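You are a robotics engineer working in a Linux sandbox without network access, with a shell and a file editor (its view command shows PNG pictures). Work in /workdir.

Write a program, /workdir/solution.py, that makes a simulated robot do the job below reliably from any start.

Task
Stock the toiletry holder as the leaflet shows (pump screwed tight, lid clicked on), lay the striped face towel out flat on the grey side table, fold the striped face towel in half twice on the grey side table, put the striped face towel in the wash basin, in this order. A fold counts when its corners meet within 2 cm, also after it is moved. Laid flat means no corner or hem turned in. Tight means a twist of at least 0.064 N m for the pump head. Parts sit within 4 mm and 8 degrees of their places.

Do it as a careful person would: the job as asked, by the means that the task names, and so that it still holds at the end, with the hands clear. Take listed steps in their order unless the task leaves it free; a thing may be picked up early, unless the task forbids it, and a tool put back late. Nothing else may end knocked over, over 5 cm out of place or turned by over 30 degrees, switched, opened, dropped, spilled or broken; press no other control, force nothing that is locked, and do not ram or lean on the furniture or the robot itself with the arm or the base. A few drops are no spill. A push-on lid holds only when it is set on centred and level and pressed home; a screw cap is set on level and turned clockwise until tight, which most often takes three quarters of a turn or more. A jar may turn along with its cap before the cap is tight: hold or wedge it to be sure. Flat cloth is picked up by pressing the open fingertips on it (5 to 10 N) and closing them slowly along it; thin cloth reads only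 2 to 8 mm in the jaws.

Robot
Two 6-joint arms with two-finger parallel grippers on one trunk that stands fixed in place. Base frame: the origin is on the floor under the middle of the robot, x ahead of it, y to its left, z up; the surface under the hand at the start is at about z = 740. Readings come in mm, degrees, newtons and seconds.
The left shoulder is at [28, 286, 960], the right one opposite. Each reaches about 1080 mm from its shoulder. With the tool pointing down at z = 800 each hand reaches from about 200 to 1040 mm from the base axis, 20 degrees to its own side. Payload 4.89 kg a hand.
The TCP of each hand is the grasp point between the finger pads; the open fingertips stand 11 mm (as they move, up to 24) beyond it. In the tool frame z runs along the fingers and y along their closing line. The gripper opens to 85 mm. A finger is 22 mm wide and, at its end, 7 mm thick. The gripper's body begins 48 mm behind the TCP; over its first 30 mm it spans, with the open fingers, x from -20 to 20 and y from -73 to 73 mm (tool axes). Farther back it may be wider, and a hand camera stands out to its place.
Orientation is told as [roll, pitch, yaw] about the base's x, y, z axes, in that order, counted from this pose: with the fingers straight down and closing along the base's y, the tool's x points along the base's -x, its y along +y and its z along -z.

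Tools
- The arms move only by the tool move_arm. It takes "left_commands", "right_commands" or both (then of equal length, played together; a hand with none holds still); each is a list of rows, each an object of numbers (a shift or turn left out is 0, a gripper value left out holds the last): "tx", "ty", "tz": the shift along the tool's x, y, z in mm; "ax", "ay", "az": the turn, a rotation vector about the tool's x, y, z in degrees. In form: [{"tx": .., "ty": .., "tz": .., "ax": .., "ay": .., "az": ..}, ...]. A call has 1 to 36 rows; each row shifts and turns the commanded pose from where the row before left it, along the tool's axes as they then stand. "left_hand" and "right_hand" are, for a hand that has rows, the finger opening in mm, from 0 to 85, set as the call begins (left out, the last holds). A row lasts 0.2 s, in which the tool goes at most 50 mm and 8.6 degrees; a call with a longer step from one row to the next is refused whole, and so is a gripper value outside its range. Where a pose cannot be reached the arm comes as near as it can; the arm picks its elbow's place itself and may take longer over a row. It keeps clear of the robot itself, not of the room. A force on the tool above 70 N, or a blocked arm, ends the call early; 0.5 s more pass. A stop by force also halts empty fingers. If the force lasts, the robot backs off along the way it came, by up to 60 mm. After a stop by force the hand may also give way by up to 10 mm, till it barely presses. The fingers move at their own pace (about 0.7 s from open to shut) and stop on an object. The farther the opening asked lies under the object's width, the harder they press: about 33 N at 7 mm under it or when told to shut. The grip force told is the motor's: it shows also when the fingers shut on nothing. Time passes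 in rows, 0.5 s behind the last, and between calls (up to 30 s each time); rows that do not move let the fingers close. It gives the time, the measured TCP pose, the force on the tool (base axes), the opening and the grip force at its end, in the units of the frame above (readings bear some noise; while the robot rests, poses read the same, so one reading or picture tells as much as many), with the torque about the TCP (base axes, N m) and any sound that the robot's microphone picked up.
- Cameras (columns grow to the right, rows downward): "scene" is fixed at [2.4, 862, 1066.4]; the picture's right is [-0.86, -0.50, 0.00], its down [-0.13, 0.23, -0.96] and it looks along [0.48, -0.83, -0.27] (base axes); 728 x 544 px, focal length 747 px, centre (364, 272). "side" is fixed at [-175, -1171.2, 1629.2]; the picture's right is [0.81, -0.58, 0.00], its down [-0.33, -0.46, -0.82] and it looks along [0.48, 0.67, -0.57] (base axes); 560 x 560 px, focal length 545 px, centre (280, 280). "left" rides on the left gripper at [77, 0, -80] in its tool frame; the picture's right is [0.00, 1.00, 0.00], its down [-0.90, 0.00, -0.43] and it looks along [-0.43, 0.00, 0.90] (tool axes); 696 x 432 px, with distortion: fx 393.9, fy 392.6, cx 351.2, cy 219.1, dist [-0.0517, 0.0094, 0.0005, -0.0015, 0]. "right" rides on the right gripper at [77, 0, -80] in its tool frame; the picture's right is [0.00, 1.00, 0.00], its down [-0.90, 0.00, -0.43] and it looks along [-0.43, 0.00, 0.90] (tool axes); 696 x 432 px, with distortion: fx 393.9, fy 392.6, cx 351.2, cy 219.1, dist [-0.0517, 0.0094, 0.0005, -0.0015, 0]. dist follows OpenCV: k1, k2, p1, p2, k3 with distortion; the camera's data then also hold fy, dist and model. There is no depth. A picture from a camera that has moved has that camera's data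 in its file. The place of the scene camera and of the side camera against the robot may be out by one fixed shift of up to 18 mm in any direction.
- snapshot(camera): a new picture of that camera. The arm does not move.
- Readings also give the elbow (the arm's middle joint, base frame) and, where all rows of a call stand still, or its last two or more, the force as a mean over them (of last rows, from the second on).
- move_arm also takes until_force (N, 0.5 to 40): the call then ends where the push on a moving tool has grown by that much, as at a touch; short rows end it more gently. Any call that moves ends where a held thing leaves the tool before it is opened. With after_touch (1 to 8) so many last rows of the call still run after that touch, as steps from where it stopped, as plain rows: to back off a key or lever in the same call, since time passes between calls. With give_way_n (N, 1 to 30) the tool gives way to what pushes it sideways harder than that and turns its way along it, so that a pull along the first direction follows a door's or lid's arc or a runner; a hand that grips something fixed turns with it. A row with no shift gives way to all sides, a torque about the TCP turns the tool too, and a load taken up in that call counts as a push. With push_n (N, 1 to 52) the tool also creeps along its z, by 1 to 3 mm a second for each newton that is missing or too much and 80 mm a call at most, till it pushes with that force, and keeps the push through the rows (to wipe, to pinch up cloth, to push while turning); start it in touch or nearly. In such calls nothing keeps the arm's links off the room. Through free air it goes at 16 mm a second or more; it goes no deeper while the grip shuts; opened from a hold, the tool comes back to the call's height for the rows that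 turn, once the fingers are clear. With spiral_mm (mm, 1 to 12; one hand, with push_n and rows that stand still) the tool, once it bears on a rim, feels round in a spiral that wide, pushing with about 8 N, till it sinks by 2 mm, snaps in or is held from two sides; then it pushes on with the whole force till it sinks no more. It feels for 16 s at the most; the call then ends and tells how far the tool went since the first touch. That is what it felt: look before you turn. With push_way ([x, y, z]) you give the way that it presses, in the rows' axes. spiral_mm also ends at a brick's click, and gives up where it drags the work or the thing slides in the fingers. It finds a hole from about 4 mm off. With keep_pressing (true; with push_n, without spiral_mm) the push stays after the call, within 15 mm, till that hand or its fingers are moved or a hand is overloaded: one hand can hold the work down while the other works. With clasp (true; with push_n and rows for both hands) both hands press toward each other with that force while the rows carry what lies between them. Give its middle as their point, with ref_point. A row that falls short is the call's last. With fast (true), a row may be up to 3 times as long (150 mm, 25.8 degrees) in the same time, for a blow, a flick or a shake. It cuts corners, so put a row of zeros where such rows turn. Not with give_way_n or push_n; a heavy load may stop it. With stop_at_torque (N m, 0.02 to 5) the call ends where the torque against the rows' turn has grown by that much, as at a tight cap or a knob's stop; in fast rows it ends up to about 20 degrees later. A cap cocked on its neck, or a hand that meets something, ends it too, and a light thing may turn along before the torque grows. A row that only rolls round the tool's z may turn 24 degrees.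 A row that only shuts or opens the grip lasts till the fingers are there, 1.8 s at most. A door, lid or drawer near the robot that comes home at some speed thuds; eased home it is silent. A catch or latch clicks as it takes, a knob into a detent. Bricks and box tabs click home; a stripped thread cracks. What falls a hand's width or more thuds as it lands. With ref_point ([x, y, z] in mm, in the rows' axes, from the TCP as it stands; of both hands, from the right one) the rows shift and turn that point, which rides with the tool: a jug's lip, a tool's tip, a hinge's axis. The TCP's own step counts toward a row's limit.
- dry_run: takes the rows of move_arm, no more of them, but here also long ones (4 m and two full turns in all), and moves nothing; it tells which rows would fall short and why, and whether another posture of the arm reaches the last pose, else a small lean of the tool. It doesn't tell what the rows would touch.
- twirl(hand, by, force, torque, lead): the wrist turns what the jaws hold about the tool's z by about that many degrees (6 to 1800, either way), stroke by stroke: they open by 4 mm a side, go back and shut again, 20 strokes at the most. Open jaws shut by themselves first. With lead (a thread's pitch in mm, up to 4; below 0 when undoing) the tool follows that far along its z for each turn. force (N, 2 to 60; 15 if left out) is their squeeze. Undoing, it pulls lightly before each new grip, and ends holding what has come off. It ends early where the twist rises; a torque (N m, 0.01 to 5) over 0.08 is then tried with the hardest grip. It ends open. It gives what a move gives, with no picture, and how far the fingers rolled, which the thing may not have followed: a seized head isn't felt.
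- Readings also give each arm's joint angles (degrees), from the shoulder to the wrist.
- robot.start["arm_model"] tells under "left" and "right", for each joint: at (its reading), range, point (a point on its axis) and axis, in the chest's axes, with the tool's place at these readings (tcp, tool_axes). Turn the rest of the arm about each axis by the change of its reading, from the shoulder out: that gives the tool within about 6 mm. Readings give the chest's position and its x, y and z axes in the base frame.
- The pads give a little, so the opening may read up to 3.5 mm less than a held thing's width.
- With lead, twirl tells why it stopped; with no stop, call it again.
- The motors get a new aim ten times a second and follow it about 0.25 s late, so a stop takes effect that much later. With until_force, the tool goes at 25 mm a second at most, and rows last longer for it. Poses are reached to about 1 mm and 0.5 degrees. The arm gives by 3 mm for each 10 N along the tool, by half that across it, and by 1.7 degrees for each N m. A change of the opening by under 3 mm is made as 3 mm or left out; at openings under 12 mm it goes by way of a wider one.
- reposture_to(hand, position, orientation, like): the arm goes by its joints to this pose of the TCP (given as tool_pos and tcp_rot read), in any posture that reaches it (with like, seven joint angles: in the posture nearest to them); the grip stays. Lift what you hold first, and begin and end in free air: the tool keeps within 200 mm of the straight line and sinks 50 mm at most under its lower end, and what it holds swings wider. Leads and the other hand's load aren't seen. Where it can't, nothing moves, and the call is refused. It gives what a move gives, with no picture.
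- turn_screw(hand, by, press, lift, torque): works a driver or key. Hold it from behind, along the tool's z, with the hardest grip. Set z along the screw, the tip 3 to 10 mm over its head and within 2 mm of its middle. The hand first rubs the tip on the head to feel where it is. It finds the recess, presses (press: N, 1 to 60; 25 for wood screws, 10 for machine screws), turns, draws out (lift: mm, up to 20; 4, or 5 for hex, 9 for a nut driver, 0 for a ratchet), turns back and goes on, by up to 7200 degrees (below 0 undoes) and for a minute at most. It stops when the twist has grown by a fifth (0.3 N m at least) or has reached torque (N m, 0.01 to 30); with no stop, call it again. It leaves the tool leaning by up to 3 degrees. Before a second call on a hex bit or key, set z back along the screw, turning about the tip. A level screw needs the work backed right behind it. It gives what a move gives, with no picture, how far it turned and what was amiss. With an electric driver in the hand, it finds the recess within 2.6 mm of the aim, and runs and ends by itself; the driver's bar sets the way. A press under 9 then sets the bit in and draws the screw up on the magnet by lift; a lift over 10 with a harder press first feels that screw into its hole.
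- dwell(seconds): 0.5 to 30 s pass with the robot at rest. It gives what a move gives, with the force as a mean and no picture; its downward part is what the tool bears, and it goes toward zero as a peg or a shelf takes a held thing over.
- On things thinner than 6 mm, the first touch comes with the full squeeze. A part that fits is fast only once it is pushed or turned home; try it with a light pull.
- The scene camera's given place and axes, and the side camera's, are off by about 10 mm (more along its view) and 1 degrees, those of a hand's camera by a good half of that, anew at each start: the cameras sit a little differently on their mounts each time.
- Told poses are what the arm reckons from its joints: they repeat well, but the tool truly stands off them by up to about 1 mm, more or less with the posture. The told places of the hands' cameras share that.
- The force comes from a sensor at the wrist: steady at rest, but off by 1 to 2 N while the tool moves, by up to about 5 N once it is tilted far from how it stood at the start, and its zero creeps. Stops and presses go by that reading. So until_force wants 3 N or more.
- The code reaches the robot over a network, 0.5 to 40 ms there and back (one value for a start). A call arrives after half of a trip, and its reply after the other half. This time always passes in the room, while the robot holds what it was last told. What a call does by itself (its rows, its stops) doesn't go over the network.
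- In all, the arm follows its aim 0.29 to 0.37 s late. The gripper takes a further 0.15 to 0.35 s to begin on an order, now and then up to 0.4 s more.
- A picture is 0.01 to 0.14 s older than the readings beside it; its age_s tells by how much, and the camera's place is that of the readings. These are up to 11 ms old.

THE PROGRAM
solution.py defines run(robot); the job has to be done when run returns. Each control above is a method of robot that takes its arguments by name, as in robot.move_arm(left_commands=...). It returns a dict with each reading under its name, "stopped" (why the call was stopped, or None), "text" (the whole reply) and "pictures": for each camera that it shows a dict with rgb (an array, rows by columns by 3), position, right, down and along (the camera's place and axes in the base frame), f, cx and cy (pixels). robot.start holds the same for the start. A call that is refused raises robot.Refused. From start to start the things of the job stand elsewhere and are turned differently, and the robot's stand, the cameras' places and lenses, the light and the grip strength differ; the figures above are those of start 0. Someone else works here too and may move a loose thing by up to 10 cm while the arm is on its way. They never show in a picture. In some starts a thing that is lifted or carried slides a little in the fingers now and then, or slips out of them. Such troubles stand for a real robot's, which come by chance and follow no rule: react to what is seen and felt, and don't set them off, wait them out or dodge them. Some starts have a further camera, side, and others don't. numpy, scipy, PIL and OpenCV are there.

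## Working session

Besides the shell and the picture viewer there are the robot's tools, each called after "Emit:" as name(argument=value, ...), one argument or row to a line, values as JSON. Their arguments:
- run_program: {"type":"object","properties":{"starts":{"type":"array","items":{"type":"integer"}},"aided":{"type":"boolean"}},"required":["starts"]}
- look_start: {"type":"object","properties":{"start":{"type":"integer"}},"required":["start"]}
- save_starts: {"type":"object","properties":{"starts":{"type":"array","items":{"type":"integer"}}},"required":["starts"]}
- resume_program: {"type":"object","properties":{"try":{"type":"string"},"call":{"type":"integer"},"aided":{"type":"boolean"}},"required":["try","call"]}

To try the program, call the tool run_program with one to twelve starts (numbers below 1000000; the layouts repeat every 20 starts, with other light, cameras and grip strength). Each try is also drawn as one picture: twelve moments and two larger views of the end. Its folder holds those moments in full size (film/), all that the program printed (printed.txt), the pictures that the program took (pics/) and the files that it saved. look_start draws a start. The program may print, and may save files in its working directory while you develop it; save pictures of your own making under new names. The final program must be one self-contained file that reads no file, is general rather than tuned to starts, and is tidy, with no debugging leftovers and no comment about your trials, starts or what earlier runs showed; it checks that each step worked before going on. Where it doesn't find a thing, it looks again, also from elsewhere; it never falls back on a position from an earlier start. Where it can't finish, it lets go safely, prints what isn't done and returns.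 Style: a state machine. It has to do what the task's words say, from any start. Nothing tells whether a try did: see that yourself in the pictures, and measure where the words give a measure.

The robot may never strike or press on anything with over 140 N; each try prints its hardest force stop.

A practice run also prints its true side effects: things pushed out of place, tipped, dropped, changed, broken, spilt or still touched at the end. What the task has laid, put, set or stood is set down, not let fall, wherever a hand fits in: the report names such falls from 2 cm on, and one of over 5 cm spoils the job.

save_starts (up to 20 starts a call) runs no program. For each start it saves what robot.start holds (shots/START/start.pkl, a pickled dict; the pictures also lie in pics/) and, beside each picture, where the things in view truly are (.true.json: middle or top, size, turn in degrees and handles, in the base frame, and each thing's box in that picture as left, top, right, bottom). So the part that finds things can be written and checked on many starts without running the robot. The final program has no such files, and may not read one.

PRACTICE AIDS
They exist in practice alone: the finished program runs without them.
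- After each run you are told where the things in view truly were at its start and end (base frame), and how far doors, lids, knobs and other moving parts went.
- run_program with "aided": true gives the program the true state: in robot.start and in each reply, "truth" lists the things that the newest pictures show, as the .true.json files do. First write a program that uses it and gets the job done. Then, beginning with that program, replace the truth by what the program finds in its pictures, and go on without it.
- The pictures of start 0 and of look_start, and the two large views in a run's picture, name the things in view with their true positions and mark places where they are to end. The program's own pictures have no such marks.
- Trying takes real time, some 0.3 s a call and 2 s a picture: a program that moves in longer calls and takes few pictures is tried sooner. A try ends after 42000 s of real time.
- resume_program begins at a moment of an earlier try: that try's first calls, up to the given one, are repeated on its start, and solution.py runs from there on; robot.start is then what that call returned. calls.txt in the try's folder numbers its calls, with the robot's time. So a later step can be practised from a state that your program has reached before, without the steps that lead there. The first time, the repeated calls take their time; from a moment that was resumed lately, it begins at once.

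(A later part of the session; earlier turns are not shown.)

```bash
cd /workdir; cat prog/00_head.py prog/35_cloth.py prog/40_robot.py
```

```text
"""Stocks the toiletry holder, lays the face towel flat, folds it twice and puts it in the basin.

Lengths are in mm, angles in degrees and forces in N. A pose is a 4 x 4 matrix in the base frame.
"""
import collections
import functools
import itertools
import math

import cv2
import numpy as np
from scipy.ndimage import gaussian_filter1d, minimum_filter1d
from scipy.optimize import least_squares
from scipy.spatial.transform import Rotation


# ---------------------------------------------------------------------------------------------
# Geometry
# ---------------------------------------------------------------------------------------------

X, Y, Z = np.eye(3)


def vec(*values):
    return np.array(values, float)


def norm(v):
    return np.linalg.norm(v, axis=-1)


def unit(v):
    return v / np.maximum(norm(v), 1e-9)[..., None]


def frame(axes=np.eye(3), origin=(0, 0, 0)):
    pose = np.eye(4)
    pose[:3, :3], pose[:3, 3] = axes, origin
    return pose


def shift(offset):
    return frame(origin=offset)


def turn(rotation_vector, about=np.zeros(3)):
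    axes = cv2.Rodrigues(np.radians(np.asarray(rotation_vector, float)))[0]
    return frame(axes, about - axes @ about)


def inverse(pose):
    return frame(pose[:3, :3].T, -pose[:3, :3].T @ pose[:3, 3])


def place_of(pose):
    return pose[:3, 3]


def carry(pose, points):
    return np.asarray(points, float) @ pose[:3, :3].T + pose[:3, 3]


def turn_between(first, second):
    """The rotation vector, in the first pose's axes, that leads to the second pose's axes."""
    return np.degrees(Rotation.from_matrix(first[:3, :3].T @ second[:3, :3]).as_rotvec())


def angle_between(u, v):
    return math.degrees(math.acos(np.clip(unit(u) @ unit(v), -1, 1)))


def heading(direction):
    return math.degrees(math.atan2(direction[1], direction[0]))


def wrapped(angle):
    return (angle + 180) % 360 - 180


def tool_pose(position, yaw=0.0, pitch=0.0):
    """With no yaw and pitch, the fingers point down and close along the base's y."""
    return shift(position) @ turn(yaw * Z) @ turn((180 + pitch) * Y)



# ---------------------------------------------------------------------------------------------
# The towel's outline
# ---------------------------------------------------------------------------------------------

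TOWEL_LENGTH, TOWEL_WIDTH = 418.0, 278.0
CLOTH_TOP = TABLE_TOP + 3
STRIPE_NOTCH = 7.0  # how far the outline dips in at the end of a white stripe

# A point of the outline, the direction into the cloth, and whether it is a corner that lies flat and free.
Tip = collections.namedtuple('Tip', 'place inward plain')


def yellowness(view):
    red, green, blue = np.moveaxis(cv2.GaussianBlur(view.rgb.astype(np.float32), (0, 0), 0.7), 2, 0)
    return np.clip(((green - blue) / (red + 20) - 0.24) * 8 + 0.5, 0, 1) * (red > green)


def disc(diameter):
    return cv2.getStructuringElement(cv2.MORPH_ELLIPSE, (diameter, diameter))


def across(direction):
    return np.cross(Z, direction)


class Loop:
    """A closed line: points a millimetre apart, anticlockwise."""

    def __init__(self, points):
        closed = np.vstack([points, points[:1]])
        run = np.cumsum(norm(closed - np.vstack([points[:1], points])))
        even = np.column_stack([np.interp(np.arange(0, run[-1] + 0.5), run, axis) for axis in closed.T])
        self.points = gaussian_filter1d(even, 1.5, axis=0, mode='wrap')

    def stretch(self, index, first, last):
        return self.points[np.arange(index + first, index + last) % len(self.points)]

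    def nearest(self, point):
        return int(norm((self.points - point)[:, :2]).argmin())

    def wedge(self, index, reach):
        """The direction inward at a point, and the angle that the line makes there."""
        before, after = (unit(self.stretch(index, *ends).mean(0) - self.points[index])
                         for ends in ((-reach, -8), (8, reach)))
        inward = unit(across(after - before))
        return inward, angle_between(before, inward) + angle_between(after, inward)

    def corner(self, index):
        """Where the straight stretches before and after a point meet."""
        sides = [self.stretch(index, *ends)[:, :2] for ends in ((-40, -7), (7, 40))]
        normals = np.array([np.linalg.svd(side - side.mean(0))[2][1] for side in sides])
        levels = [normal @ side.mean(0) for normal, side in zip(normals, sides)]
        pull = 1e-3 * np.eye(2)
        place = np.linalg.solve(normals.T @ normals + pull, normals.T @ levels + pull @ self.points[index, :2])
        return vec(*place, self.points[index, 2])


class Outline(Loop):
    """The towel's outline on a level plane. It is `whole` if the pictures show all of it."""

    def __init__(self, views, area, height=CLOTH_TOP):
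        origin, size = vec(*area[0], 0), np.subtract(*area[::-1]).astype(int)
        cells = np.moveaxis(np.indices((*size, 1)), 0, -1)[:, :, 0]
        share = map_of(views, height, yellowness, (origin + cells).astype(np.float32))
        mask = cv2.morphologyEx((share > 0.65).astype(np.uint8), cv2.MORPH_OPEN, disc(3))
        mask = cv2.morphologyEx(np.pad(mask, 40), cv2.MORPH_CLOSE, disc(35))[40:-40, 40:-40]
        contours, _ = cv2.findContours(mask, cv2.RETR_EXTERNAL, cv2.CHAIN_APPROX_NONE)
        contour = max(contours, key=cv2.contourArea, default=np.zeros((1, 1, 2), np.int32))

        def placed(line):
            return origin + np.column_stack([line[:, 0, 1], line[:, 0, 0], np.full(len(line), height)])

        super().__init__(placed(contour))
        self.hull = Loop(placed(contour[np.sort(cv2.convexHull(contour, returnPoints=False)[:, 0])]))
        unseen = cv2.dilate(np.isnan(share).astype(np.uint8), disc(7))
        self.area = cv2.contourArea(contour)
        self.whole = self.area > 8000 and not unseen[contour[:, 0, 1], contour[:, 0, 0]].any()
        self.middle, self.views = (self.points.min(0) + self.points.max(0)) / 2, views

    def tip(self, point):
        index = self.nearest(point)
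        (inward, angle), corner = self.wedge(index, 30), self.corner(index)
        rays = np.array([turn(way * Z)[:3, :3] @ inward for way in range(-39, 40, 3)])
        fan = corner + 7 * inward + np.arange(32)[:, None, None] * rays
        yellow, shades = (map_of(self.views, 0, feature, fan) for feature in (yellowness, brightness))
        plain = abs(angle - 98) < 18 and norm(corner - self.points[index]) < 6 and yellow.min() > 0.8 and np.ptp(shades) < 0.7
        return Tip(corner if plain else self.points[index], inward, bool(plain))

    def tips(self):
        """The places where the outline stands out sharply."""
        angles = np.array([self.hull.wedge(index, 22)[1] for index in range(len(self.hull.points))])
        sharpest = (angles == minimum_filter1d(angles, 41, mode='wrap')) & (angles < 145)
        return [self.tip(point) for point in self.hull.points[sharpest]]

    def corners(self):
        """The corners of a four-sided outline: near left, near right, far right, far left."""
        slant = (cv2.minAreaRect(self.points[:, :2].astype(np.float32))[2] + 45) % 90 - 45
        return np.array([self.corner(int((self.points @ turn((slant + way) * Z)[:3, 0]).argmax()))
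                         for way in (135, -135, -45, 45)])

    def unevenness(self):
        """How far the outline strays from that of the towel lying flat, at the most."""
        ideal = ring(TOWEL_WIDTH / 2, TOWEL_LENGTH / 2, 0, 1)[0]
        corners = self.corners()
        pose = shift(corners.mean(0)) @ turn(heading(corners[2:].sum(0) - corners[:2].sum(0)) * Z)
        beyond = (np.abs(carry(inverse(pose), self.points)[:, :2]) - (TOWEL_WIDTH / 2, TOWEL_LENGTH / 2)).max(1)
        missed = norm(carry(pose, ideal)[::2, None] - self.hull.points).min(1)
        return max(beyond.max(), -beyond.min() - STRIPE_NOTCH, missed.max())

# ---------------------------------------------------------------------------------------------
# The robot
# ---------------------------------------------------------------------------------------------

HANDS = ('left', 'right')
STILL = {'tx': 0.0}


class Setback(Exception):
    """A step did not go as planned."""


class Arm:
    """The kinematics of an arm in its usual posture, with the elbow and the wrist up."""

    def __init__(self, model, chest, tool):
        real = norm(np.array(model['axis'])) > 0.5
        self.rest, self.range = np.array(model['at'])[real], np.array(model['range'])[real]
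        self.points = carry(chest, model['point'])[real]
        self.axes = unit(np.array(model['axis'])[real] @ chest[:3, :3].T)
        self.tool = tool

    def forward(self, angles):
        """The tool's pose, and a point on each joint's axis and its direction."""
        pose, points, axes = np.eye(4), [], []
        for point, axis, angle in zip(self.points, self.axes, angles - self.rest):
            points.append(carry(pose, point))
            axes.append(pose[:3, :3] @ axis)
            pose = pose @ turn(axis * angle, point)
        return pose @ self.tool, np.array(points), np.array(axes)

    def solve(self, goal):
        """The joint angles for a pose of the tool, or None if it is out of reach."""
        angles = self.rest.copy()
        angles[-1] -= heading(self.tool[:3, :3].T @ goal[:3, 0] + self.tool[:3, :3].T @ np.cross(goal[:3, 1], -Z))
        for _ in range(25):
            pose, points, axes = self.forward(angles)
            twist = cv2.Rodrigues(goal[:3, :3] @ pose[:3, :3].T)[0][:, 0]
            miss = np.concatenate([place_of(goal) - place_of(pose), 200 * twist])
            if norm(miss) < 0.5:
                angles[-1] = wrapped(angles[-1])
                return angles if np.all((angles > self.range[:, 0]) & (angles < self.range[:, 1])) else None
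            effect = np.vstack([np.cross(axes, place_of(pose) - points).T, 200 * axes.T])
            step = np.degrees(np.linalg.solve(effect.T @ effect + 50 * np.eye(6), effect.T @ miss))
            angles += step * min(1, 25 / np.abs(step).max())
        return None

    def strain(self, pose):
        """A cost that grows toward the limits of the arm; infinite beyond them."""
        angles = self.solve(pose)
        if angles is None:
            return math.inf
        room = np.minimum(angles - self.range[:, 0], self.range[:, 1] - angles)
        elbow, wrist, hand = angles[2:5]
        near_trunk = norm(carry(pose, [(0, 0, -242), (85, 0, -90)])[:, :2]).min() < 260
        near_shoulder = elbow > 157.5 or elbow > 128 and wrist < 112 - (157.5 - elbow) * 0.8
        if room.min() < 3 or elbow < 12 or not 18 < hand < 162 or near_trunk or near_shoulder:
            return math.inf
        return np.sum(np.maximum(1 - room / 15, 0)) + max(30 - elbow, 0) / 10 + ((hand - 90) / 60) ** 4

    def sweep(self, start, goal, count):
        """Poses along the straight line, turned the way that keeps the wrist within its range."""
        first, last = self.solve(start), self.solve(goal)
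        poses = []
        for part in np.linspace(0, 1, count + 1)[1:-1]:
            if first is None or last is None:
                axes = (start @ turn(part * turn_between(start, goal)))[:3, :3]
            else:
                axes = self.forward(first + part * (last - first))[0][:3, :3]
            poses.append(frame(axes, place_of(start) + part * (place_of(goal) - place_of(start))))
        return poses + [goal]


class Hands:
    """Moves the hands through poses, and keeps the last readings."""

    def __init__(self, robot):
        self.robot, self.readings = robot, dict(robot.start)
        chest = frame(np.transpose(robot.start['chest axes']), robot.start['chest position'])
        self.arms = {hand: Arm(robot.start['arm_model'][hand], chest, self.pose(hand)) for hand in HANDS}
        self.mounts = dict.fromkeys(HANDS)
        self.albums = {hand: [] for hand in HANDS}
        self.sounds = ''

    def pose(self, hand='left'):
        axes = Rotation.from_euler('xyz', self.readings[hand + '_tcp_rot'], degrees=True).as_matrix()
        return frame(axes, self.readings[hand + '_tool_pos']) @ turn(180 * Y)

    def width(self, hand='left'):
        return self.readings[hand + '_grip_width']

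    def force(self, hand='left'):
        return np.array(self.readings[hand + '_ft_force'], float)

    def moment(self, hand='left'):
        return np.array(self.readings[hand + '_moment'], float)

    def wrist(self, hand='left'):
        return self.readings[hand + '_joint angles'][-1]

    def send(self, rows, opening=None, **options):
        """Plays each hand's rows; returns why they were stopped, or None."""
        if opening is not None:
            options.update({hand + '_hand': float(np.clip(opening, 0, 85)) for hand in rows})
        for first in range(0, len(next(iter(rows.values()))), 36):
            commands = {hand + '_commands': steps[first:first + 36] for hand, steps in rows.items()}
            reply = self.robot.move_arm(**commands, **options)
            self.readings.update(reply)
            self.sounds += str(reply.get('heard', ''))
            if self.readings['stopped']:
                break
        return self.readings['stopped']

    def follow(self, ways, step=45.0, twist=8.0, rest=0, **options):
        """Takes each hand through its poses, in rows of at most `step` mm and `twist` degrees."""
        now, rows = {hand: self.pose(hand) for hand in ways}, {hand: [] for hand in ways}
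        for goals in zip(*ways.values()):
            legs = {hand: (place_of(goal) - place_of(now[hand]), turn_between(now[hand], goal))
                    for hand, goal in zip(ways, goals)}
            count = math.ceil(max(max(norm(way) / step, norm(spin) / twist, 1) for way, spin in legs.values()))
            for hand, (way, spin) in legs.items():
                for _ in range(count):
                    move = now[hand][:3, :3].T @ way / count
                    rows[hand].append(dict(zip(('tx', 'ty', 'tz', 'ax', 'ay', 'az'), map(float, (*move, *spin / count)))))
                    now[hand] = now[hand] @ shift(move) @ turn(spin / count)
        return self.send({hand: steps + [STILL] * rest for hand, steps in rows.items()}, **options)

    def go(self, *poses, hand='left', **options):
        return self.follow({hand: poses}, **options)

    def grip(self, opening, hand='left'):
        self.send({hand: [STILL]}, opening)
        return self.width(hand)

    def arrived(self, pose, hand='left'):
        now = self.pose(hand)
        return norm(place_of(now) - place_of(pose)) < 5 and norm(turn_between(now, pose)) < 3

    def snapshot(self, hand='left'):
        picture = self.robot.snapshot(camera=hand)['pictures'][hand]
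        return View(picture, self.pose(hand), self.width(hand), self.mounts[hand])

    def calibrate(self, hand, views):
        """Improves the known mount of a hand's camera, until it rests on a dozen pictures."""
        if len(self.albums[hand]) < 12:
            self.albums[hand] += views
            self.mounts[hand] = calibrate(self.albums[hand])
            for view in views:
                view.mount = self.mounts[hand]


def viewpoint(target, distance, yaw, pitch):
    """The tool's pose from which its camera sees the target a little above the picture's middle."""
    axes = tool_pose((0, 0, 0), yaw, pitch)[:3, :3]
    return frame(axes, target - axes @ (vec(77, 0, -80) + distance * vec(-0.29, 0, 0.957)))
```

```bash
cd /workdir; cat prog/55_scene.py dev_tail.py x.py f2.py t8.py tl.py
```

```text
# ---------------------------------------------------------------------------------------------
# What is known about the table
# ---------------------------------------------------------------------------------------------

# How far a thing is expected to have turned about, and shifted along, three axes.
SLIDING = (0.03, 0.03, 5, 8, 8, 0.03)
ANYHOW = (10, 10, 10, 10, 10, 10)


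def note(*words):
    print(*words)


class Scene:
    def __init__(self):
        self.table = self.board = None
        self.heaps = []
        self.poses = {}
        self.seated = {}  # each seated part's pose in its parent's frame
        self.fastened = set()

    def things(self, *without):
        return [(SHAPES[name], pose) for name, pose in self.poses.items() if name not in without]

    def bodies(self, *without):
        return Bodies(surroundings(self.table, self.board, self.heaps) + self.things(*without))

    def centre(self):
        """The place to look at: between the holder and the parts that are still to go into it."""
        if 'holder' not in self.poses:
            return carry(self.table, (-140, 345, 15))
        holder = place_of(self.poses['holder'])
        loose = [place_of(self.poses[name]) for name in SEATS if name in self.poses and name not in self.seated]
        return (holder + np.mean(loose or [holder], 0)) / 2 + 20 * Z

    def riders(self, name):
        return [child for child in self.seated if SEATS[child].parent == name]

    def put(self, name, pose):
        """Notes a thing's pose; what is seated on it goes along."""
        self.poses[name] = pose
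        if name in self.seated:
            self.seated[name] = inverse(self.poses[SEATS[name].parent]) @ pose
        for child in self.riders(name):
            self.put(child, pose @ self.seated[child])

    def seat(self, name, pose):
        """Notes that a part is in its seat, turned about the seat's axis as in the pose."""
        seat, parent = SEATS[name], self.poses[SEATS[name].parent]
        sunk = seat.travel * (name in self.fastened)
        self.seated[name] = shift(seat.offset - sunk * Z) @ turn(heading(parent[:3, :3].T @ pose[:3, 0]) * Z)
        self.put(name, parent @ self.seated[name])

    def agreement(self, name, pose, views, others):
        """The share of the thing's surface in sight that has its colour."""
        points = carry(pose, SHAPES[name].shell(-0.7, 200))
        seen, right = 0, 0
        for view in views:
            pixels = view.project(points)
            free = View.read(view.clear, pixels) > 0
            if others:
                free &= ~Bodies(others).hide(points, view.eye)
            seen += free.sum()
            right += View.read(colour_mask(view, COLOURS[name]).astype(np.uint8), pixels)[free].sum()
        return (right + 5) / (seen + 10)

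    def track(self, name, views):
        """Refines a thing's pose; says whether the pictures bear it out."""
        if name not in self.poses:
            return False
        others, (pose, share) = self.things(name), (None, OUT_OF_SIGHT)
        for spans in ((4, 2, 2), (12, 6, 3, 2)):
            if share < 1.5 * LEAST_SHARE[name]:
                pose, share = max((pose, share), fit(SHAPES[name], self.poses[name], views, others, spans, ANYHOW),
                                  key=share_of)
        note('  track', name, round(share, 2), round(self.agreement(name, pose, views, others), 2) if share > 0 else 0, share > 0 and (place_of(pose) - place_of(self.poses[name])).round(1))
        if share < LEAST_SHARE[name] or share < 0.6 and self.agreement(name, pose, views, others) < 0.3:
            return False
        self.put(name, pose)
        return True

    def sits(self, name, views):
        """Whether a part is down in its seat: the pictures show it neither perched on it nor gone."""
        shape, seat, others = SHAPES[name], self.poses[name], self.things(name)
        level, share = fit(shape, seat, views, others, (4, 2, 2), SLIDING, seat[:3, :3])
        _, best = fit(shape, seat, views, others, (12, 6, 3, 2), ANYHOW)
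        across = norm((carry(inverse(self.poses[SEATS[name].parent]), place_of(level)) - SEATS[name].offset)[:2])
        note('  sits', name, round(share, 2), round(best, 2), round(across, 1), round(self.agreement(name, level, views, others), 2))
        if best > share + 0.17 or share < LEAST_SHARE[name] and self.agreement(name, seat, views, others) < 0.3:
            return False
        if share > LEAST_SHARE[name] and across < 2.5:
            self.put(name, level)
        return share < 0.5 or across < 3.8

    def confirm(self, name, view, held=()):
        """Checks from close by that a thing is where it was, and splits a small difference."""
        shape, before, others = SHAPES[name], self.poses[name], self.things(name) + list(held)
        pose, share = fit(shape, before, [view], others, (12, 6, 4), SLIDING)
        if share == OUT_OF_SIGHT:
            return True
        old, new = (carry(place, shape.shell(0, 300)) for place in (before, pose))
        seen = View.read(view.clear, view.project(old)) > 0
        aside = np.sum(norm(np.cross(new - old, unit(old - view.eye))) * seen) / max(seen.sum(), 1)
        way = place_of(pose) - place_of(before)
        note('  confirm', name, round(share, 2), round(self.agreement(name, before, [view], others), 2), round(aside, 1), way.round(1), turn_between(before, pose).round(1))
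        if share < 0.35:
            return self.agreement(name, before, [view], others) > 0.35
        if norm(way) < 2.5:
            self.put(name, shift(way / 2) @ before @ turn(turn_between(before, pose) / 2))
        return aside < 4

    def locate(self, views, centre):
        """Finds the holder and all parts; returns the names of those that were not found."""
        if not self.track('holder', views) and self.search(['holder'], views, centre):
            return ['holder']
        missing = []
        for name in reversed(SEATS):
            if name in self.seated and (self.riders(name) or self.sits(name, views)):
                continue
            self.seated.pop(name, None)
            if not self.track(name, views):
                self.poses.pop(name, None)
                missing.append(name)
        return self.search(missing, views, centre)

    def search(self, missing, views, centre):
        """Seeks things near a place and in their seats; returns the names of those that were not found."""
        finder, lost = Finder(views, centre, 260) if missing else None, set(missing)
        for name in (name for name in COLOURS if name in missing):
            pose, share = finder.find(name, self.things(name, *(self.seated if name == 'holder' else ())))
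            note('  find', name, round(share, 2))
            if share > LEAST_SHARE[name]:
                self.put(name, pose)
                lost.remove(name)
        for name, seat in SEATS.items():
            if name in self.seated or seat.parent not in self.poses:
                continue
            if name in lost:
                self.poses[name] = seat_poses(name, self.poses[seat.parent])[0]
                if self.track(name, views):
                    lost.remove(name)
                else:
                    del self.poses[name]
            if name in self.poses and self.near_seat(name):
                self.seat(name, self.poses[name])
        return [name for name in missing if name in lost]

    def near_seat(self, name):
        seat, pose = SEATS[name], self.poses[name]
        seats = seat_poses(name, self.poses[seat.parent])
        offset = carry(inverse(seats[0]), place_of(pose))
        if seat.turns is ANY_TURN:
            angle = angle_between(seats[0][:3, 2], pose[:3, 2])
        else:
            angle = min(norm(turn_between(other, pose)) for other in seats)
        if norm(offset[:2]) < 20: note('  misfit', name, offset.round(1), round(angle, 1))
        return norm(offset[:2]) < 3.5 and -4 - seat.travel < offset[2] < max(3, seat.depth / 4) and angle < 6.5

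import json as _json, time as _time, pickle as _pickle, os as _os, traceback as _tb
np.set_printoptions(suppress=True,precision=2,linewidth=200)
class Rec:
    def __init__(s, robot):
        s._r = robot; s.start = robot.start; s.Refused = robot.Refused; s.n = 0
        s.f = open('log.jsonl', 'w'); s._w('start', {}, robot.start, 0)
    def _w(s, name, k, r, dt):
        d = {a: b for a, b in r.items() if a not in ('pictures',)}
        d['cams'] = {c: {a: np.asarray(b).tolist() for a, b in p.items() if a != 'rgb'} for c, p in r.get('pictures', {}).items()}
        s.f.write(_json.dumps(dict(n=s.n, name=name, args=k, dt=dt, reply=d), default=lambda o: np.asarray(o).tolist()) + '\n'); s.f.flush()
    def __getattr__(s, name):
        def f(**k):
            t = _time.time(); s.n += 1
            r = getattr(s._r, name)(**k); s._w(name, k, r, _time.time() - t); return r
        return f
_log=open('notes.txt','w')
def note(*w):
    print(*w,file=_log,flush=True)
def _plain(o):
    if isinstance(o,Grasp): return ('Grasp',tuple(o))
    return o
def save_state(job,state,robot):
    d={k:_plain(v) for k,v in vars(job).items() if k not in('hands','scene','arm','towel')}
    _pickle.dump(dict(state=state,job=d,scene=vars(job.scene),readings={k:v for k,v in job.hands.readings.items() if k!='pictures'},mounts=job.hands.mounts,start={k:v for k,v in job._start.items() if k!='pictures'}),open(f'state_{robot.n:03d}_{state}.pkl','wb'))
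def load_state(cls,robot,path):
    d=_pickle.load(open(path,'rb'));now=robot.start;robot.start=d['start'];job=cls(robot)
    for k,v in d['job'].items(): setattr(job,k,Grasp(*v[1]) if isinstance(v,tuple) and v and isinstance(v[0],str) and v[0]=='Grasp' else v)
    vars(job.scene).update(d['scene']);job.hands.readings.update(d['readings']);job.hands.mounts=d['mounts'];job._start=d['start']
    return job,d['state']

_KEYS={(535, 169): 0, (660, 285): 1, (493, 363): 2, (611, 295): 3, (718, 284): 4, (497, 396): 5, (516, 468): 6, (681, 388): 7, (501, 251): 8, (586, 368): 9, (588, 474): 10, (525, 387): 11, (627, 376): 12, (495, 263): 13, (481, 350): 14, (569, 350): 15, (592, 470): 16, (578, 392): 17, (674, 280): 18, (646, 462): 19}
def layout(robot):
    p=robot.start['left_tool_pos'];return min(_KEYS.items(),key=lambda k:abs(k[0][0]-p[0])+abs(k[0][1]-p[1]))[1]
def corners_now(job):
    t=[t for t in job.hands.readings.get('truth',[]) if t['name']=='striped face towel']
    return np.array(t[0]['own_corners']) if t else None
def report(job,label):
    c=corners_now(job)
    if c is None: return 0
    s=max(norm(a[:2]-b[:2]) for a in c for b in c)
    note('  >>',label,' '.join(f'({p[0]:.0f},{p[1]:.0f},{p[2]-740:.0f})' for p in c),'spread',round(s));return s
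def trials(job):
    for k,v in enumerate(P['trials']):
        if report(job,'before')>45: return
        note('== trial',v,job.hands.robot.n)
        towel=job.see_towel(job.spot-(68,100,0),350);c=towel.corners()
        if v[0]=='mid':
            a=unit(c[0]+c[3]-c[1]-c[2]);yaw=heading(a)-180;mid=c.mean(0)-v[2]*a
            tools={'right':tip_pose(mid,6,yaw,v[1])}
            job.pinch(tools,{'right':c[1]},v[1]);p=job.hands.pose('right')
            job.move_both({'right':[raised(p,50),raised(p,140)]},step=25);job.robot_look()
            job.move_both({'right':[raised(p,60),raised(p,30),raised(p,8)]},step=10)
            job.let_go(['right'],v[1])
        else:
            P.update(stow=Pinch(*v[0]),stow_at=v[1]);job.take_packet(towel)
            job.lay_packet(job.spot+(-60,-50,0),-Y)
        report(job,'after')
def loop(job,robot,state,until=('done',),most=4):
    setbacks=0
    while state not in until:
        save_state(job,state,robot);note('==',state,job.part,robot.n,job.hands.readings['time'])
        try:
            if state=='stow':
                last=P['stow'],P['stow_at'];trials(job);P['stow'],P['stow_at']=last
                if report(job,'before')>60: break
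                note('== stow2',robot.n)
            old=state;state=getattr(job,state)()
            if old in('lay','trail','fold_long','fold_short','stow'): report(job,old)
        except Setback as e:
            print(state,e);note('!!',e);setbacks+=1;P['split']=False
            if setbacks>=most or state in('stow','finish','fold_short'):break
            if job.holders(): job.let_go(job.holders())
            state='spread'
        except Exception as e:
            note(_tb.format_exc());print(state,repr(e));break
        if state in('take','screw','press') or state=='survey' and 'holder' in job.scene.poses: state='map_towel'
    save_state(job,state,robot)
A,B,C,D,E_=((60,22,10),60),((70,28,8),60),((50,18,12),60),((60,22,20),60),((60,22,10),35)
# near aside drop1 short drop2 trials stow
V={0:(.03,9,(24,0,16,95),(50,18,0),(30,0,26,145),[A],A),
1:(.03,9,(24,20,18,95),(50,18,0),(30,20,28,145),[B],B),
2:(-.1,9,(24,0,22,100),(50,16,6),(30,0,26,145),[C],C),
3:(.03,9,(24,20,24,100),(50,16,6),(30,20,28,145),[D],D),
4:(-.1,12,(24,0,16,95),(56,20,4),(30,0,34,145),[E_],E_),
5:(.03,12,(24,20,18,95),(56,20,4),(30,20,34,145),[('mid',85,0)],A),
7:(-.1,5,(24,0,16,105),(50,18,0),(30,0,26,160),[('mid',70,30)],B),
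8:(.03,5,(24,20,18,105),(50,18,0),(30,20,28,160),[((60,22,0),60)],A),
11:(-.1,9,(24,30,20,95),(44,14,6),(30,30,30,145),[((76,30,12),50)],((76,30,12),50)),
14:(.03,9,(24,0,16,95),(44,14,6),(30,0,26,145),[((46,14,20),50)],((46,14,20),50)),
16:(-.1,12,(24,20,18,95),(60,22,6),(36,0,30,145),[A],D),
17:(.03,0,(24,20,18,95),(50,18,6),(30,20,28,145),[('mid',85,40)],A)}
def run(robot):
    v=V[layout(robot)]
    P.update(near=v[0],aside=v[1],drop1=v[2],short=Pinch(*v[3]),drop2=v[4],trials=v[5],stow=Pinch(*v[6][0]),stow_at=v[6][1])
    robot=Rec(robot);job=Job(robot);job._start={k:v for k,v in robot.start.items() if k!='pictures'}
    loop(job,robot,'map_table')
import json,sys,re,numpy as np
from scipy.spatial.transform import Rotation
def tips(r,h):
    R=Rotation.from_euler('xyz',r[h+'_tcp_rot'],degrees=True).as_matrix();return np.array(r[h+'_tool_pos'])-24.5*R[:,2]
def C(d):
    t=[t for t in d['reply'].get('truth',[]) if t['name']=='striped face towel'];return np.array(t[0]['own_corners']) if t else None
np.set_printoptions(suppress=True,precision=0,linewidth=200)
for st in sys.argv[2:]:
    run=f'runs/{sys.argv[1]}_start{st}';N=open(run+'/notes.txt').read();L={d['n']:d for d in map(json.loads,open(run+'/log.jsonl'))}
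    for m in re.finditer(r'== fold_short \w+ (\d+).*?towel \w+ \S+ (\[\[.*?\]\]).*?hover left \[(.*?)\].*?mate left \[(.*?)\] \[(.*?)\].*?== \w+ \w+ (\d+)',N,re.S):
        a,b=int(m[1]),int(m[6]);seen=np.array(eval(m[2]));hov=np.fromstring(m[3],sep=' ');mate=np.fromstring(m[4],sep=' ')+np.fromstring(m[5],sep=' ')
        ms=[L[n] for n in range(a+1,b+1) if L[n]['name']=='move_arm']
        k=next(i for i,d in enumerate(ms) if d['args'].get('left_hand')==0);o=next(i for i,d in enumerate(ms) if i>k and 'left_hand' in d['args'])
        c0=C(ms[k-1]);left=np.argsort(-c0[:,1])[:2];right=np.argsort(c0[:,1])[:2]
        OT,IT=left[np.argsort(c0[left,2])];OB,IB=right[np.argsort(c0[right,2])]
        look=next(n for n in range(ms[k]['n'],b) if L[n]['name']=='snapshot');cl=C(L[look-1]);co=C(ms[o-1]);ce=C(ms[o+1])
        r=ms[k-1]['reply'];inner=tips(r,'left')[1]-r['left_grip_width']/2;t=tips(ms[o-1]['reply'],'left')
        print(st,'w',ms[o-1]['reply']['left_grip_width'],'d',c0[[OT,IT],1]-inner,'mate err',round(cl[[OB,IB],1].min()-mate[1]),'tip to mate',round(t[1]-mate[1]),'h',round(t[2]-740),'push',cl[[OB,IB],1]-co[[OB,IB],1],co[[OB,IB],1]-ce[[OB,IB],1],'land',t[1]-ce[[OT,IT],1],'OT,IT,IB',ce[OB,1]-ce[[OT,IT,IB],1],'x',ce[[OT,IT,IB],0]-ce[OB,0])
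from t10 import *
import sys,re
def picture(o,t,H=170,W=250,sc=1,k=0,mid=None):
    mid=o.middle if mid is None else mid
    g=np.stack(np.meshgrid(-np.arange(-H,H,1./sc),-np.arange(-W,W,1./sc),[0.],indexing='ij'),-1)[:,:,0]+[mid[0],mid[1],743]
    ims=[cv2.remap(v.rgb[:,:,::-1],v.project(g).astype(np.float32),None,cv2.INTER_CUBIC) for v in o.views[:2]]
    im=ims[0]
    if k==2 and len(ims)>1: im[:,int(W*sc):]=ims[1][:,int(W*sc):]
    if k==1: im=ims[-1]
    U=lambda q:(int(round(sc*(W-(q[1]-mid[1])))),int(round(sc*(H-(q[0]-mid[0])))))
    for p in o.points[::3]: cv2.circle(im,U(p),0,(255,0,0),-1)
    if t:
        for i,c in enumerate(t['own_corners']): cv2.circle(im,U(c),3,(0,255,0),1);cv2.putText(im,f'{c[2]-740:.0f}',U(c),0,.4,(0,255,0))
    return im,U
def states(run,names):
    return [(m[1],int(m[2])) for m in (re.match(r'== (\w+) \w+ (\d+)',l) for l in open(f'runs/{run}/notes.txt')) if m and m[1] in names]
def shown(run,n,**k):
    j=job_at(run,n);V,D=views_at(j,run,n+1);o=j.outline(V)
    t=next((d['truth']['striped face towel'] for d in D if 'striped face towel' in d['truth']),None)
    im,U=picture(o,t,**k)
    cv2.putText(im,f'{run[4:]} {n} u{o.unevenness():.1f} {t and t["lies_open"]}',(5,15),0,.5,(255,255,255))
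    return im
if __name__=='__main__':
    lib.note=lambda *a:None
    ims=[]
    for a in sys.argv[2:]:
        st,lo,hi=map(int,a.split(':'));run=f'{sys.argv[1]}_start{st}'
        for name,n in states(run,('spread',))[lo:hi]: ims.append(shown(run,n,k=2))
    cv2.imwrite('v/a.png',grid(ims,4))
import json,sys,numpy as np
run=sys.argv[1];a,b=int(sys.argv[2]),int(sys.argv[3])
for l in open(f'runs/{run}/log.jsonl'):
    d=json.loads(l);r=d['reply']
    if a<=d['n']<=b and d['name']!='snapshot':
        t=[t for t in r.get('truth',[]) if t['name']=='striped face towel']
        f=lambda p:f'({p[0]:.0f},{p[1]:.0f},{p[2]-740:.0f})'
        n=max(len(v) for k,v in d['args'].items() if 'commands' in k)
        print(d['n'],n,''.join(k[0] for k in d['args'] if 'commands' not in k),*(f(r[h+'_tool_pos'])+f"{r[h+'_grip_width']:.1f}/{np.linalg.norm(r[h+'_ft_force']):.0f}" for h in('left','right')),'|',*(map(f,t[0]['own_corners']) if t else ''),(r['stopped'] or '')[11:58])
```

```bash
cd /workdir; cat prog/60_stock.py
```

```text
# ---------------------------------------------------------------------------------------------
# The job, as a state machine: each state does one step and returns the next state
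# ---------------------------------------------------------------------------------------------

PARKED = {'left': tool_pose((450, 380, 1080)), 'right': tool_pose((420, -520, 1100))}
ROUND_VIEWS = ((-90, 10), (0, -10), (0, 45), (90, 10))
TIGHT = 0.11  # N m, well over what the task asks


def clicked(sounds):
    return 'snap' in sounds or 'click' in sounds


class Stocking:
    """The states that stock the holder, all with the left hand."""

    def __init__(self, robot):
        self.hands, self.scene = Hands(robot), Scene()
        self.arm = self.hands.arms['left']
        self.part = self.grasp = self.goal = self.origin = None
        self.holding = self.direct = False
        self.shunned = []

    def move(self, *poses, **options):
        """A move that nothing should stop."""
        stopped = self.hands.go(*poses, **options)
        if stopped:
            raise Setback(f'the hand was stopped: {stopped}')

    def fly(self, opening=85.0, **goals):
        """Moves empty hands between poses high above the things."""
        ways = {hand: self.hands.arms[hand].sweep(self.hands.pose(hand), goal, 4) for hand, goal in goals.items()}
        if self.hands.follow(ways, step=130, twist=24, rest=2, fast=True, opening=opening):
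            raise Setback('a hand was stopped on its way')

    def travel(self, goal, opening=None):
        """Brings the left hand, and the part that it holds, over everything in its way."""
        start, bodies = self.hands.pose(), self.scene.bodies(self.holding and self.part)
        points = hand_points(round(max(self.hands.width(), opening or 0) / 5) * 5)
        if self.holding:
            points = np.vstack([points, carry(inverse(self.grasp.tool), SHAPES[self.part].shell(0, 200))])
        wanted = min(15, *(bodies.gaps(carry(pose, points)).min() - 2 for pose in (start, goal)))
        count = 2 + int(max(norm(place_of(goal) - place_of(start)) / 25, norm(turn_between(start, goal)) / 12))
        for level in [0, *(max(start[2, 3], goal[2, 3]) + np.arange(0, 200, 25))]:
            first, last = (raised(pose, max(level - pose[2, 3], 0)) for pose in (start, goal))
            way = self.arm.sweep(first, last, count)
            if all(bodies.gaps(carry(pose, points)).min() > wanted for pose in way):
                break
        way = [first] * int(first[2, 3] > start[2, 3] + 1) + way[1:-1:2] + [last] + [goal] * int(last[2, 3] > goal[2, 3] + 1)
        pace = {} if self.holding else {'step': 90, 'twist': 22, 'fast': True}
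        self.move(*way, rest=2, opening=opening, **pace)
        if not self.hands.arrived(goal):
            raise Setback('the hand fell short of its goal')

    def rise(self, hand='left', height=960.0):
        pose = self.hands.pose(hand)
        if pose[2, 3] < height - 5:
            self.hands.go(raised(pose, height - pose[2, 3]), hand=hand)

    def look_round(self, centre, distance=370, stances=ROUND_VIEWS, hand='left'):
        views = []
        for yaw, pitch in stances[::-1] if self.hands.wrist(hand) > 0 else stances:
            poses = (viewpoint(centre, distance, yaw * part, pitch * part + 25 * (1 - part)) for part in (1, 0.6, 0.3, 0))
            pose = next((pose for pose in poses if self.hands.arms[hand].strain(pose) < math.inf), None)
            if pose is not None:
                self.fly(**{hand: pose})
                views.append(self.hands.snapshot(hand))
        return views

    def map_table(self):
        scene = self.scene
        self.fly(right=raised(self.hands.pose('right'), 40))
        self.fly(right=PARKED['right'])
        views = self.look_round(vec(540, -20, TABLE_TOP), 480, [(-70, 10), (0, 10), (70, 10)])
        near_views = self.look_round(vec(470, 300, TABLE_TOP), 520, [(0, 25)])
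        scene.table, _ = find_table(views + near_views)
        centre = scene.centre()
        near_views += self.look_round(centre)
        views += near_views
        self.hands.calibrate('left', views)
        scene.table, _ = find_table(views)
        scene.poses['leaflet'] = find_leaflet(views, scene.table)
        heaps = [(find_heap(views, scene.table, colour), height) for colour, height in ((GREEN, 112), (YELLOW, 70))]
        scene.heaps = [(*heap, height) for heap, height in heaps if heap]
        missing = scene.locate(near_views, centre)
        found = find_board(near_views, scene.table, scene.things())
        if found is None:
            raise Setback('the board was not found')
        scene.board, scene.poses['stand'] = found
        note('mapped', len(views), missing)
        return 'survey' if missing else self.choose_step()

    def survey(self):
        """Looks at all the parts; for any that is not to be seen, looks from other places too."""
        self.rise()
        centre = self.scene.centre()
        views = self.look_round(centre)
        self.hands.calibrate('left', views)
        missing = self.scene.locate(views, centre)
        for x, y in ((-220, 380), (-140, 170), (-10, 345), (-200, -100)):
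            if missing:
                centre = carry(self.scene.table, (x, y, 15))
                missing = self.scene.search(missing, self.look_round(centre, 330), centre)
        if missing:
            raise Setback('not found: ' + ', '.join(missing))
        self.scene.fastened &= set(self.scene.seated)
        return self.choose_step()

    def choose_step(self):
        """The state for the leaflet's first step that is not done."""
        for name in SEATS:
            self.part = name
            if name not in self.scene.seated:
                return 'take'
            if SEATS[name].travel and name not in self.scene.fastened:
                return 'screw' if name == 'pump' else 'press'
        return 'map_towel'

    def plan_shift(self, name, useful):
        """Plans to move a part to a handy place on the board; says whether there is a way."""
        bodies, pose = self.scene.bodies(name), self.scene.poses[name]
        picks = picks_of(self.arm, bodies, name, pose, HOLDS[name] + SHIFTING_HOLDS[name], self.shunned)
        picks = list(itertools.islice(picks, 40))
        for place in handy_places(bodies, name, pose, self.scene.board) if picks else ():
            cost, grasp, goal = plan_move(self.arm, bodies, pose, picks, [place])
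            if grasp and useful(place):
                self.part, self.grasp, self.goal = name, grasp, goal
                note('shift', name, round(cost, 1), grasp.width, place_of(place), round(heading(place[:3, 2])))
                return True
        return False

    def plan(self):
        """Plans to bring the part to its seat; else to a handier place; else to clear its neighbour away."""
        scene, name = self.scene, self.part
        bodies, pose = scene.bodies(name), scene.poses[name]
        seats = seat_poses(name, scene.poses[SEATS[name].parent])

        def to_seat(start):
            picks = picks_of(self.arm, bodies, name, start, HOLDS[name], self.shunned)
            return plan_move(self.arm, bodies, start, picks, seats, STARTING_TURN * (name == 'pump'))

        cost, self.grasp, self.goal = to_seat(pose)
        self.direct = not (cost > 11 and self.plan_shift(name, lambda place: to_seat(place)[0] < min(cost - 4, 13)))
        if self.grasp is None:
            self.direct = False
            in_the_way = (other for other in SEATS if other != name and other not in scene.seated and
                          any(picks_of(self.arm, scene.bodies(name, other), name, pose, HOLDS[name] + SHIFTING_HOLDS[name])))
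            if not any(self.plan_shift(other, lambda place: norm(place_of(place) - place_of(pose)) > 110)
                       for other in in_the_way):
                raise Setback(f'there is no way to take the {name}')
        note('plan', self.part, round(cost, 1), self.direct, self.grasp.width, self.grasp.opening, round(lean(pose @ self.grasp.tool)), round(lean(self.goal @ self.grasp.tool)))

    def take(self):
        """Looks at the part from close by, closes the fingers on it and lifts it."""
        self.plan()
        hands, scene, name, grasp = self.hands, self.scene, self.part, self.grasp
        before = scene.poses[name]
        self.shunned.append(before @ grasp.tool)
        self.travel(backed(before @ grasp.tool, BACK_OFF), grasp.opening)
        if not scene.confirm(name, hands.snapshot()):
            self.shunned.pop()
            raise Setback(f'the {name} is not where it was')
        tool = scene.poses[name] @ grasp.tool
        self.move(backed(tool, 30))
        if hands.go(tool, step=5, until_force=6) and norm(place_of(hands.pose()) - place_of(tool)) > 2.5:
            raise Setback(f'the fingers met something on the way to the {name}')
        width = hands.grip(grasp.width - 8)
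        note('  grip', width, hands.readings['left_grip_force'], hands.force(), carry(inverse(tool), place_of(hands.pose())))
        if not -4.5 < width - grasp.width < 3:
            raise Setback(f'the fingers did not close on the {name} as planned')
        self.origin, self.holding, hands.sounds = hands.pose(), True, ''
        scene.seated.pop(name, None)
        self.grasp = grasp._replace(tool=inverse(scene.poses.pop(name)) @ self.origin)
        self.move(raised(self.origin, BACK_OFF), step=20, rest=1)
        return 'bring' if self.direct else 'put_aside'

    def held_pose(self):
        return self.hands.pose() @ inverse(self.grasp.tool)

    def check_hold(self, view):
        """Sees whether the part has slid down in the fingers."""
        shape, tool, expected = SHAPES[self.part], view.tool, self.held_pose()
        others, across = self.scene.things(), tool[:3, 1]
        level = unit(np.cross(across, -Z))
        axes = np.column_stack([level, across, np.cross(level, across)])
        _, share = fit(shape, expected, [view], others, (10,), (0.03, 0.03, 0.3, 0.1, 0.2, 0.1), axes)
        note('  hold', round(share, 2), self.hands.width())
        if share == OUT_OF_SIGHT or share > 0.55:
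            return
        guesses = [shift(slide * axes[:, 2]) @ expected for slide in (2, 5, 8, 12)]
        pose, best = max((fit(shape, guess, [view], others, (14, 10), (0.03, 0.3, 0.3, 0.1, 0.2, 5), axes)
                          for guess in guesses), key=share_of)
        note('    moved?', round(best, 2), (axes.T @ expected[:3, :3] @ turn_between(expected, pose)).round(1), (axes.T @ (place_of(pose) - place_of(expected))).round(1))
        if best > max(share + 0.2, 0.6):
            self.grasp = self.grasp._replace(tool=inverse(pose) @ tool)

    def bring(self):
        """Carries the part over its seat, and makes sure of both."""
        hands, scene, name = self.hands, self.scene, self.part
        seat = SEATS[name]
        seated = inverse(scene.poses[seat.parent]) @ self.goal

        def over(height):
            return scene.poses[seat.parent] @ seated @ shift(height * Z) @ self.grasp.tool

        clear = seat.depth - SHAPES[name].low[2] + 18
        self.travel(over(clear))
        view = hands.snapshot()
        self.check_hold(view)
        if not scene.confirm('bottle' if name == 'pump' else 'holder', view, [(SHAPES[name], self.held_pose())]):
            raise Setback('the holder is not where it was')
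        if hands.go(over(clear), over(seat.depth + 5), step=5, until_force=5):
            raise Setback(f'the {name} met something above its seat')
        self.goal = scene.poses[seat.parent] @ seated
        return 'seat'

    def height_over_goal(self):
        return carry(inverse(self.goal), place_of(self.held_pose()))[2]

    def push(self, force, rows=3, **options):
        """Pushes the held part along its seat's axis."""
        way = self.hands.pose()[:3, :3].T @ -self.goal[:3, 2]
        return self.hands.send({'left': [STILL] * rows}, push_n=force, push_way=way.tolist(), **options)

    def seat(self):
        """Lowers the part into its seat, feeling round for it if the part stops on the rim."""
        hands, name = self.hands, self.part
        margin = max(3, SEATS[name].depth / 3)
        touched = hands.go(self.goal @ shift(-9 * Z) @ self.grasp.tool, step=2, until_force=4)
        note('  seat', bool(touched), round(self.height_over_goal(), 1), hands.force())
        if not touched:
            raise Setback(f'the {name} found no seat')
        if self.height_over_goal() > margin and name != 'soap':
            self.push(8, spiral_mm=5)
            note('  spiral', round(self.height_over_goal(), 1), carry(inverse(self.goal), place_of(self.held_pose())), hands.force(), hands.readings['text'][:200])
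            if self.height_over_goal() > margin + 1.5:
                raise Setback(f'the {name} does not go into its seat')
        if name == 'pump':
            pump = self.held_pose() @ shift(-1.5 * Z)
            hands.go(*(pump @ turn(-STARTING_TURN * part * Z) @ self.grasp.tool for part in np.linspace(0, 1, 6)))
            note('  started', hands.force(), hands.moment(), hands.readings['stopped'])
        self.release()
        self.scene.seat(name, self.scene.poses[name])
        self.shunned = []
        return 'survey'

    def release(self):
        if self.holding:
            self.scene.poses[self.part], self.holding = self.held_pose(), False
        self.hands.grip(self.grasp.width + 10)
        self.move(backed(self.hands.pose(), BACK_OFF), step=20)

    def set_down(self, tool):
        """Lowers the held part from above the tool's pose until it rests, and lets it go."""
        self.move(raised(tool, 16), step=15)
        self.hands.go(raised(tool, -12), step=2.5, until_force=3.5)
        self.release()

    def put_aside(self):
        self.travel(raised(self.goal @ self.grasp.tool, 40))
        self.check_hold(self.hands.snapshot())
        self.set_down(self.goal @ self.grasp.tool)
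        self.shunned = []
        return 'survey'

    def screw(self):
        """Turns the pump from above by half turns, so that its nozzle stays between the fingers."""
        hands, scene = self.hands, self.scene
        holder = scene.poses['holder']
        axis = frame(holder[:3, :3], carry(scene.poses['bottle'], (0, 0, 77 + finger_reach(29))))
        home = axis @ tool_pose((0, 0, 0), 90 - heading(holder[:3, 0]))
        stroke = 210 - (120 - heading(scene.poses['pump'][:3, 1])) % 180
        start = home @ turn((180 - stroke) * Z)
        self.travel(backed(start, BACK_OFF), 52)
        if not scene.confirm('holder', hands.snapshot()):
            raise Setback('the holder is not where it was')
        if hands.go(start, step=5, until_force=6):
            raise Setback('the fingers met something on the way to the pump')
        turned, tight = 0.0, False
        while not tight and turned < 1300:
            self.move(*self.arm.sweep(hands.pose(), start, 4), twist=22, fast=True, rest=1)
            if not 25 < hands.grip(21) < 32:
                raise Setback('the fingers did not close on the collar of the pump')
            wrist = hands.wrist()
            tight = self.tighten(wrist - stroke, 10.0 if turned + stroke < 600 else 4.0)
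            turned += wrist - hands.wrist()
            note('  stroke', round(turned), tight, carry(inverse(start), place_of(hands.pose())), hands.force(), hands.moment())
            hands.grip(52)
            start, stroke = home, 180
        self.move(backed(hands.pose(), BACK_OFF), step=20)
        if tight:
            scene.fastened.add('pump')
        scene.seat('pump', scene.poses['pump'] @ turn(-turned * Z))
        return 'survey' if tight else 'take'

    def tighten(self, last_wrist, pace):
        """Turns the held collar until the wrist is at an angle; says whether it got tight on the way."""
        hands = self.hands
        zero = hands.moment()[2]
        while hands.wrist() > last_wrist + 5:
            rows = [{'az': pace}] * math.ceil((hands.wrist() - last_wrist) / pace - 0.4)
            if hands.send({'left': rows}, push_n=5, stop_at_torque=0.08) is None:
                break
            twists = []
            while len(twists) < 2 or twists[-1] > 0.04 and len(twists) < 10:
                hands.send({'left': [{'az': 3.0}]})
                twists.append(hands.moment()[2] - zero)
                note('    step', hands.wrist(), round(twists[-1], 2))
                if sum(twists[-2:]) > 2 * TIGHT:
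                    return True
        return False

    def press(self):
        """Presses the lid with the fingertips on both sides of its spout, until it is heard to click."""
        hands, scene = self.hands, self.scene
        self.goal = lid = scene.poses['lid']
        bodies = scene.bodies('lid', 'beaker')
        tools = [lid @ tool_pose((0, 0, 10.8 + finger_reach(33)), yaw) for yaw in ANY_TURN]
        tool = min(tools, key=lambda tool: pose_cost(self.arm, bodies, tool, 33, 33))
        self.travel(backed(tool, 45), 33)
        if not scene.confirm('lid', hands.snapshot()):
            raise Setback('the lid is not where it was')
        self.move(backed(tool, 12))
        if not hands.go(backed(tool, -6), step=3, until_force=4):
            raise Setback('the fingers did not find the lid')
        for force in (12, 20, 30, 40, 50):
            if not clicked(hands.sounds):
                self.push(force, 4)
                note('  press', force, hands.force(), carry(inverse(tool), place_of(hands.pose())), hands.sounds)
        self.move(backed(tool, 45), step=15, opening=38)
        if not clicked(hands.sounds):
            return 'take'
        scene.fastened.add('lid')
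        scene.seat('lid', lid)
        return 'survey'

    def recover(self):
        """After a setback: puts back what the hand still holds, and draws the hand away."""
        hands = self.hands
        if self.holding and hands.width() > self.grasp.width - 4.5:
            hands.go(raised(hands.pose(), 60), step=20)
            self.travel(raised(self.origin, 45))
            self.set_down(self.origin)
        elif hands.pose()[2, 3] < 950:
            self.holding = False
            hands.grip(hands.width() + 12)
            hands.go(backed(hands.pose(), 45), step=15)
        self.holding = False
        return 'survey' if self.scene.board is not None else 'map_table'
```

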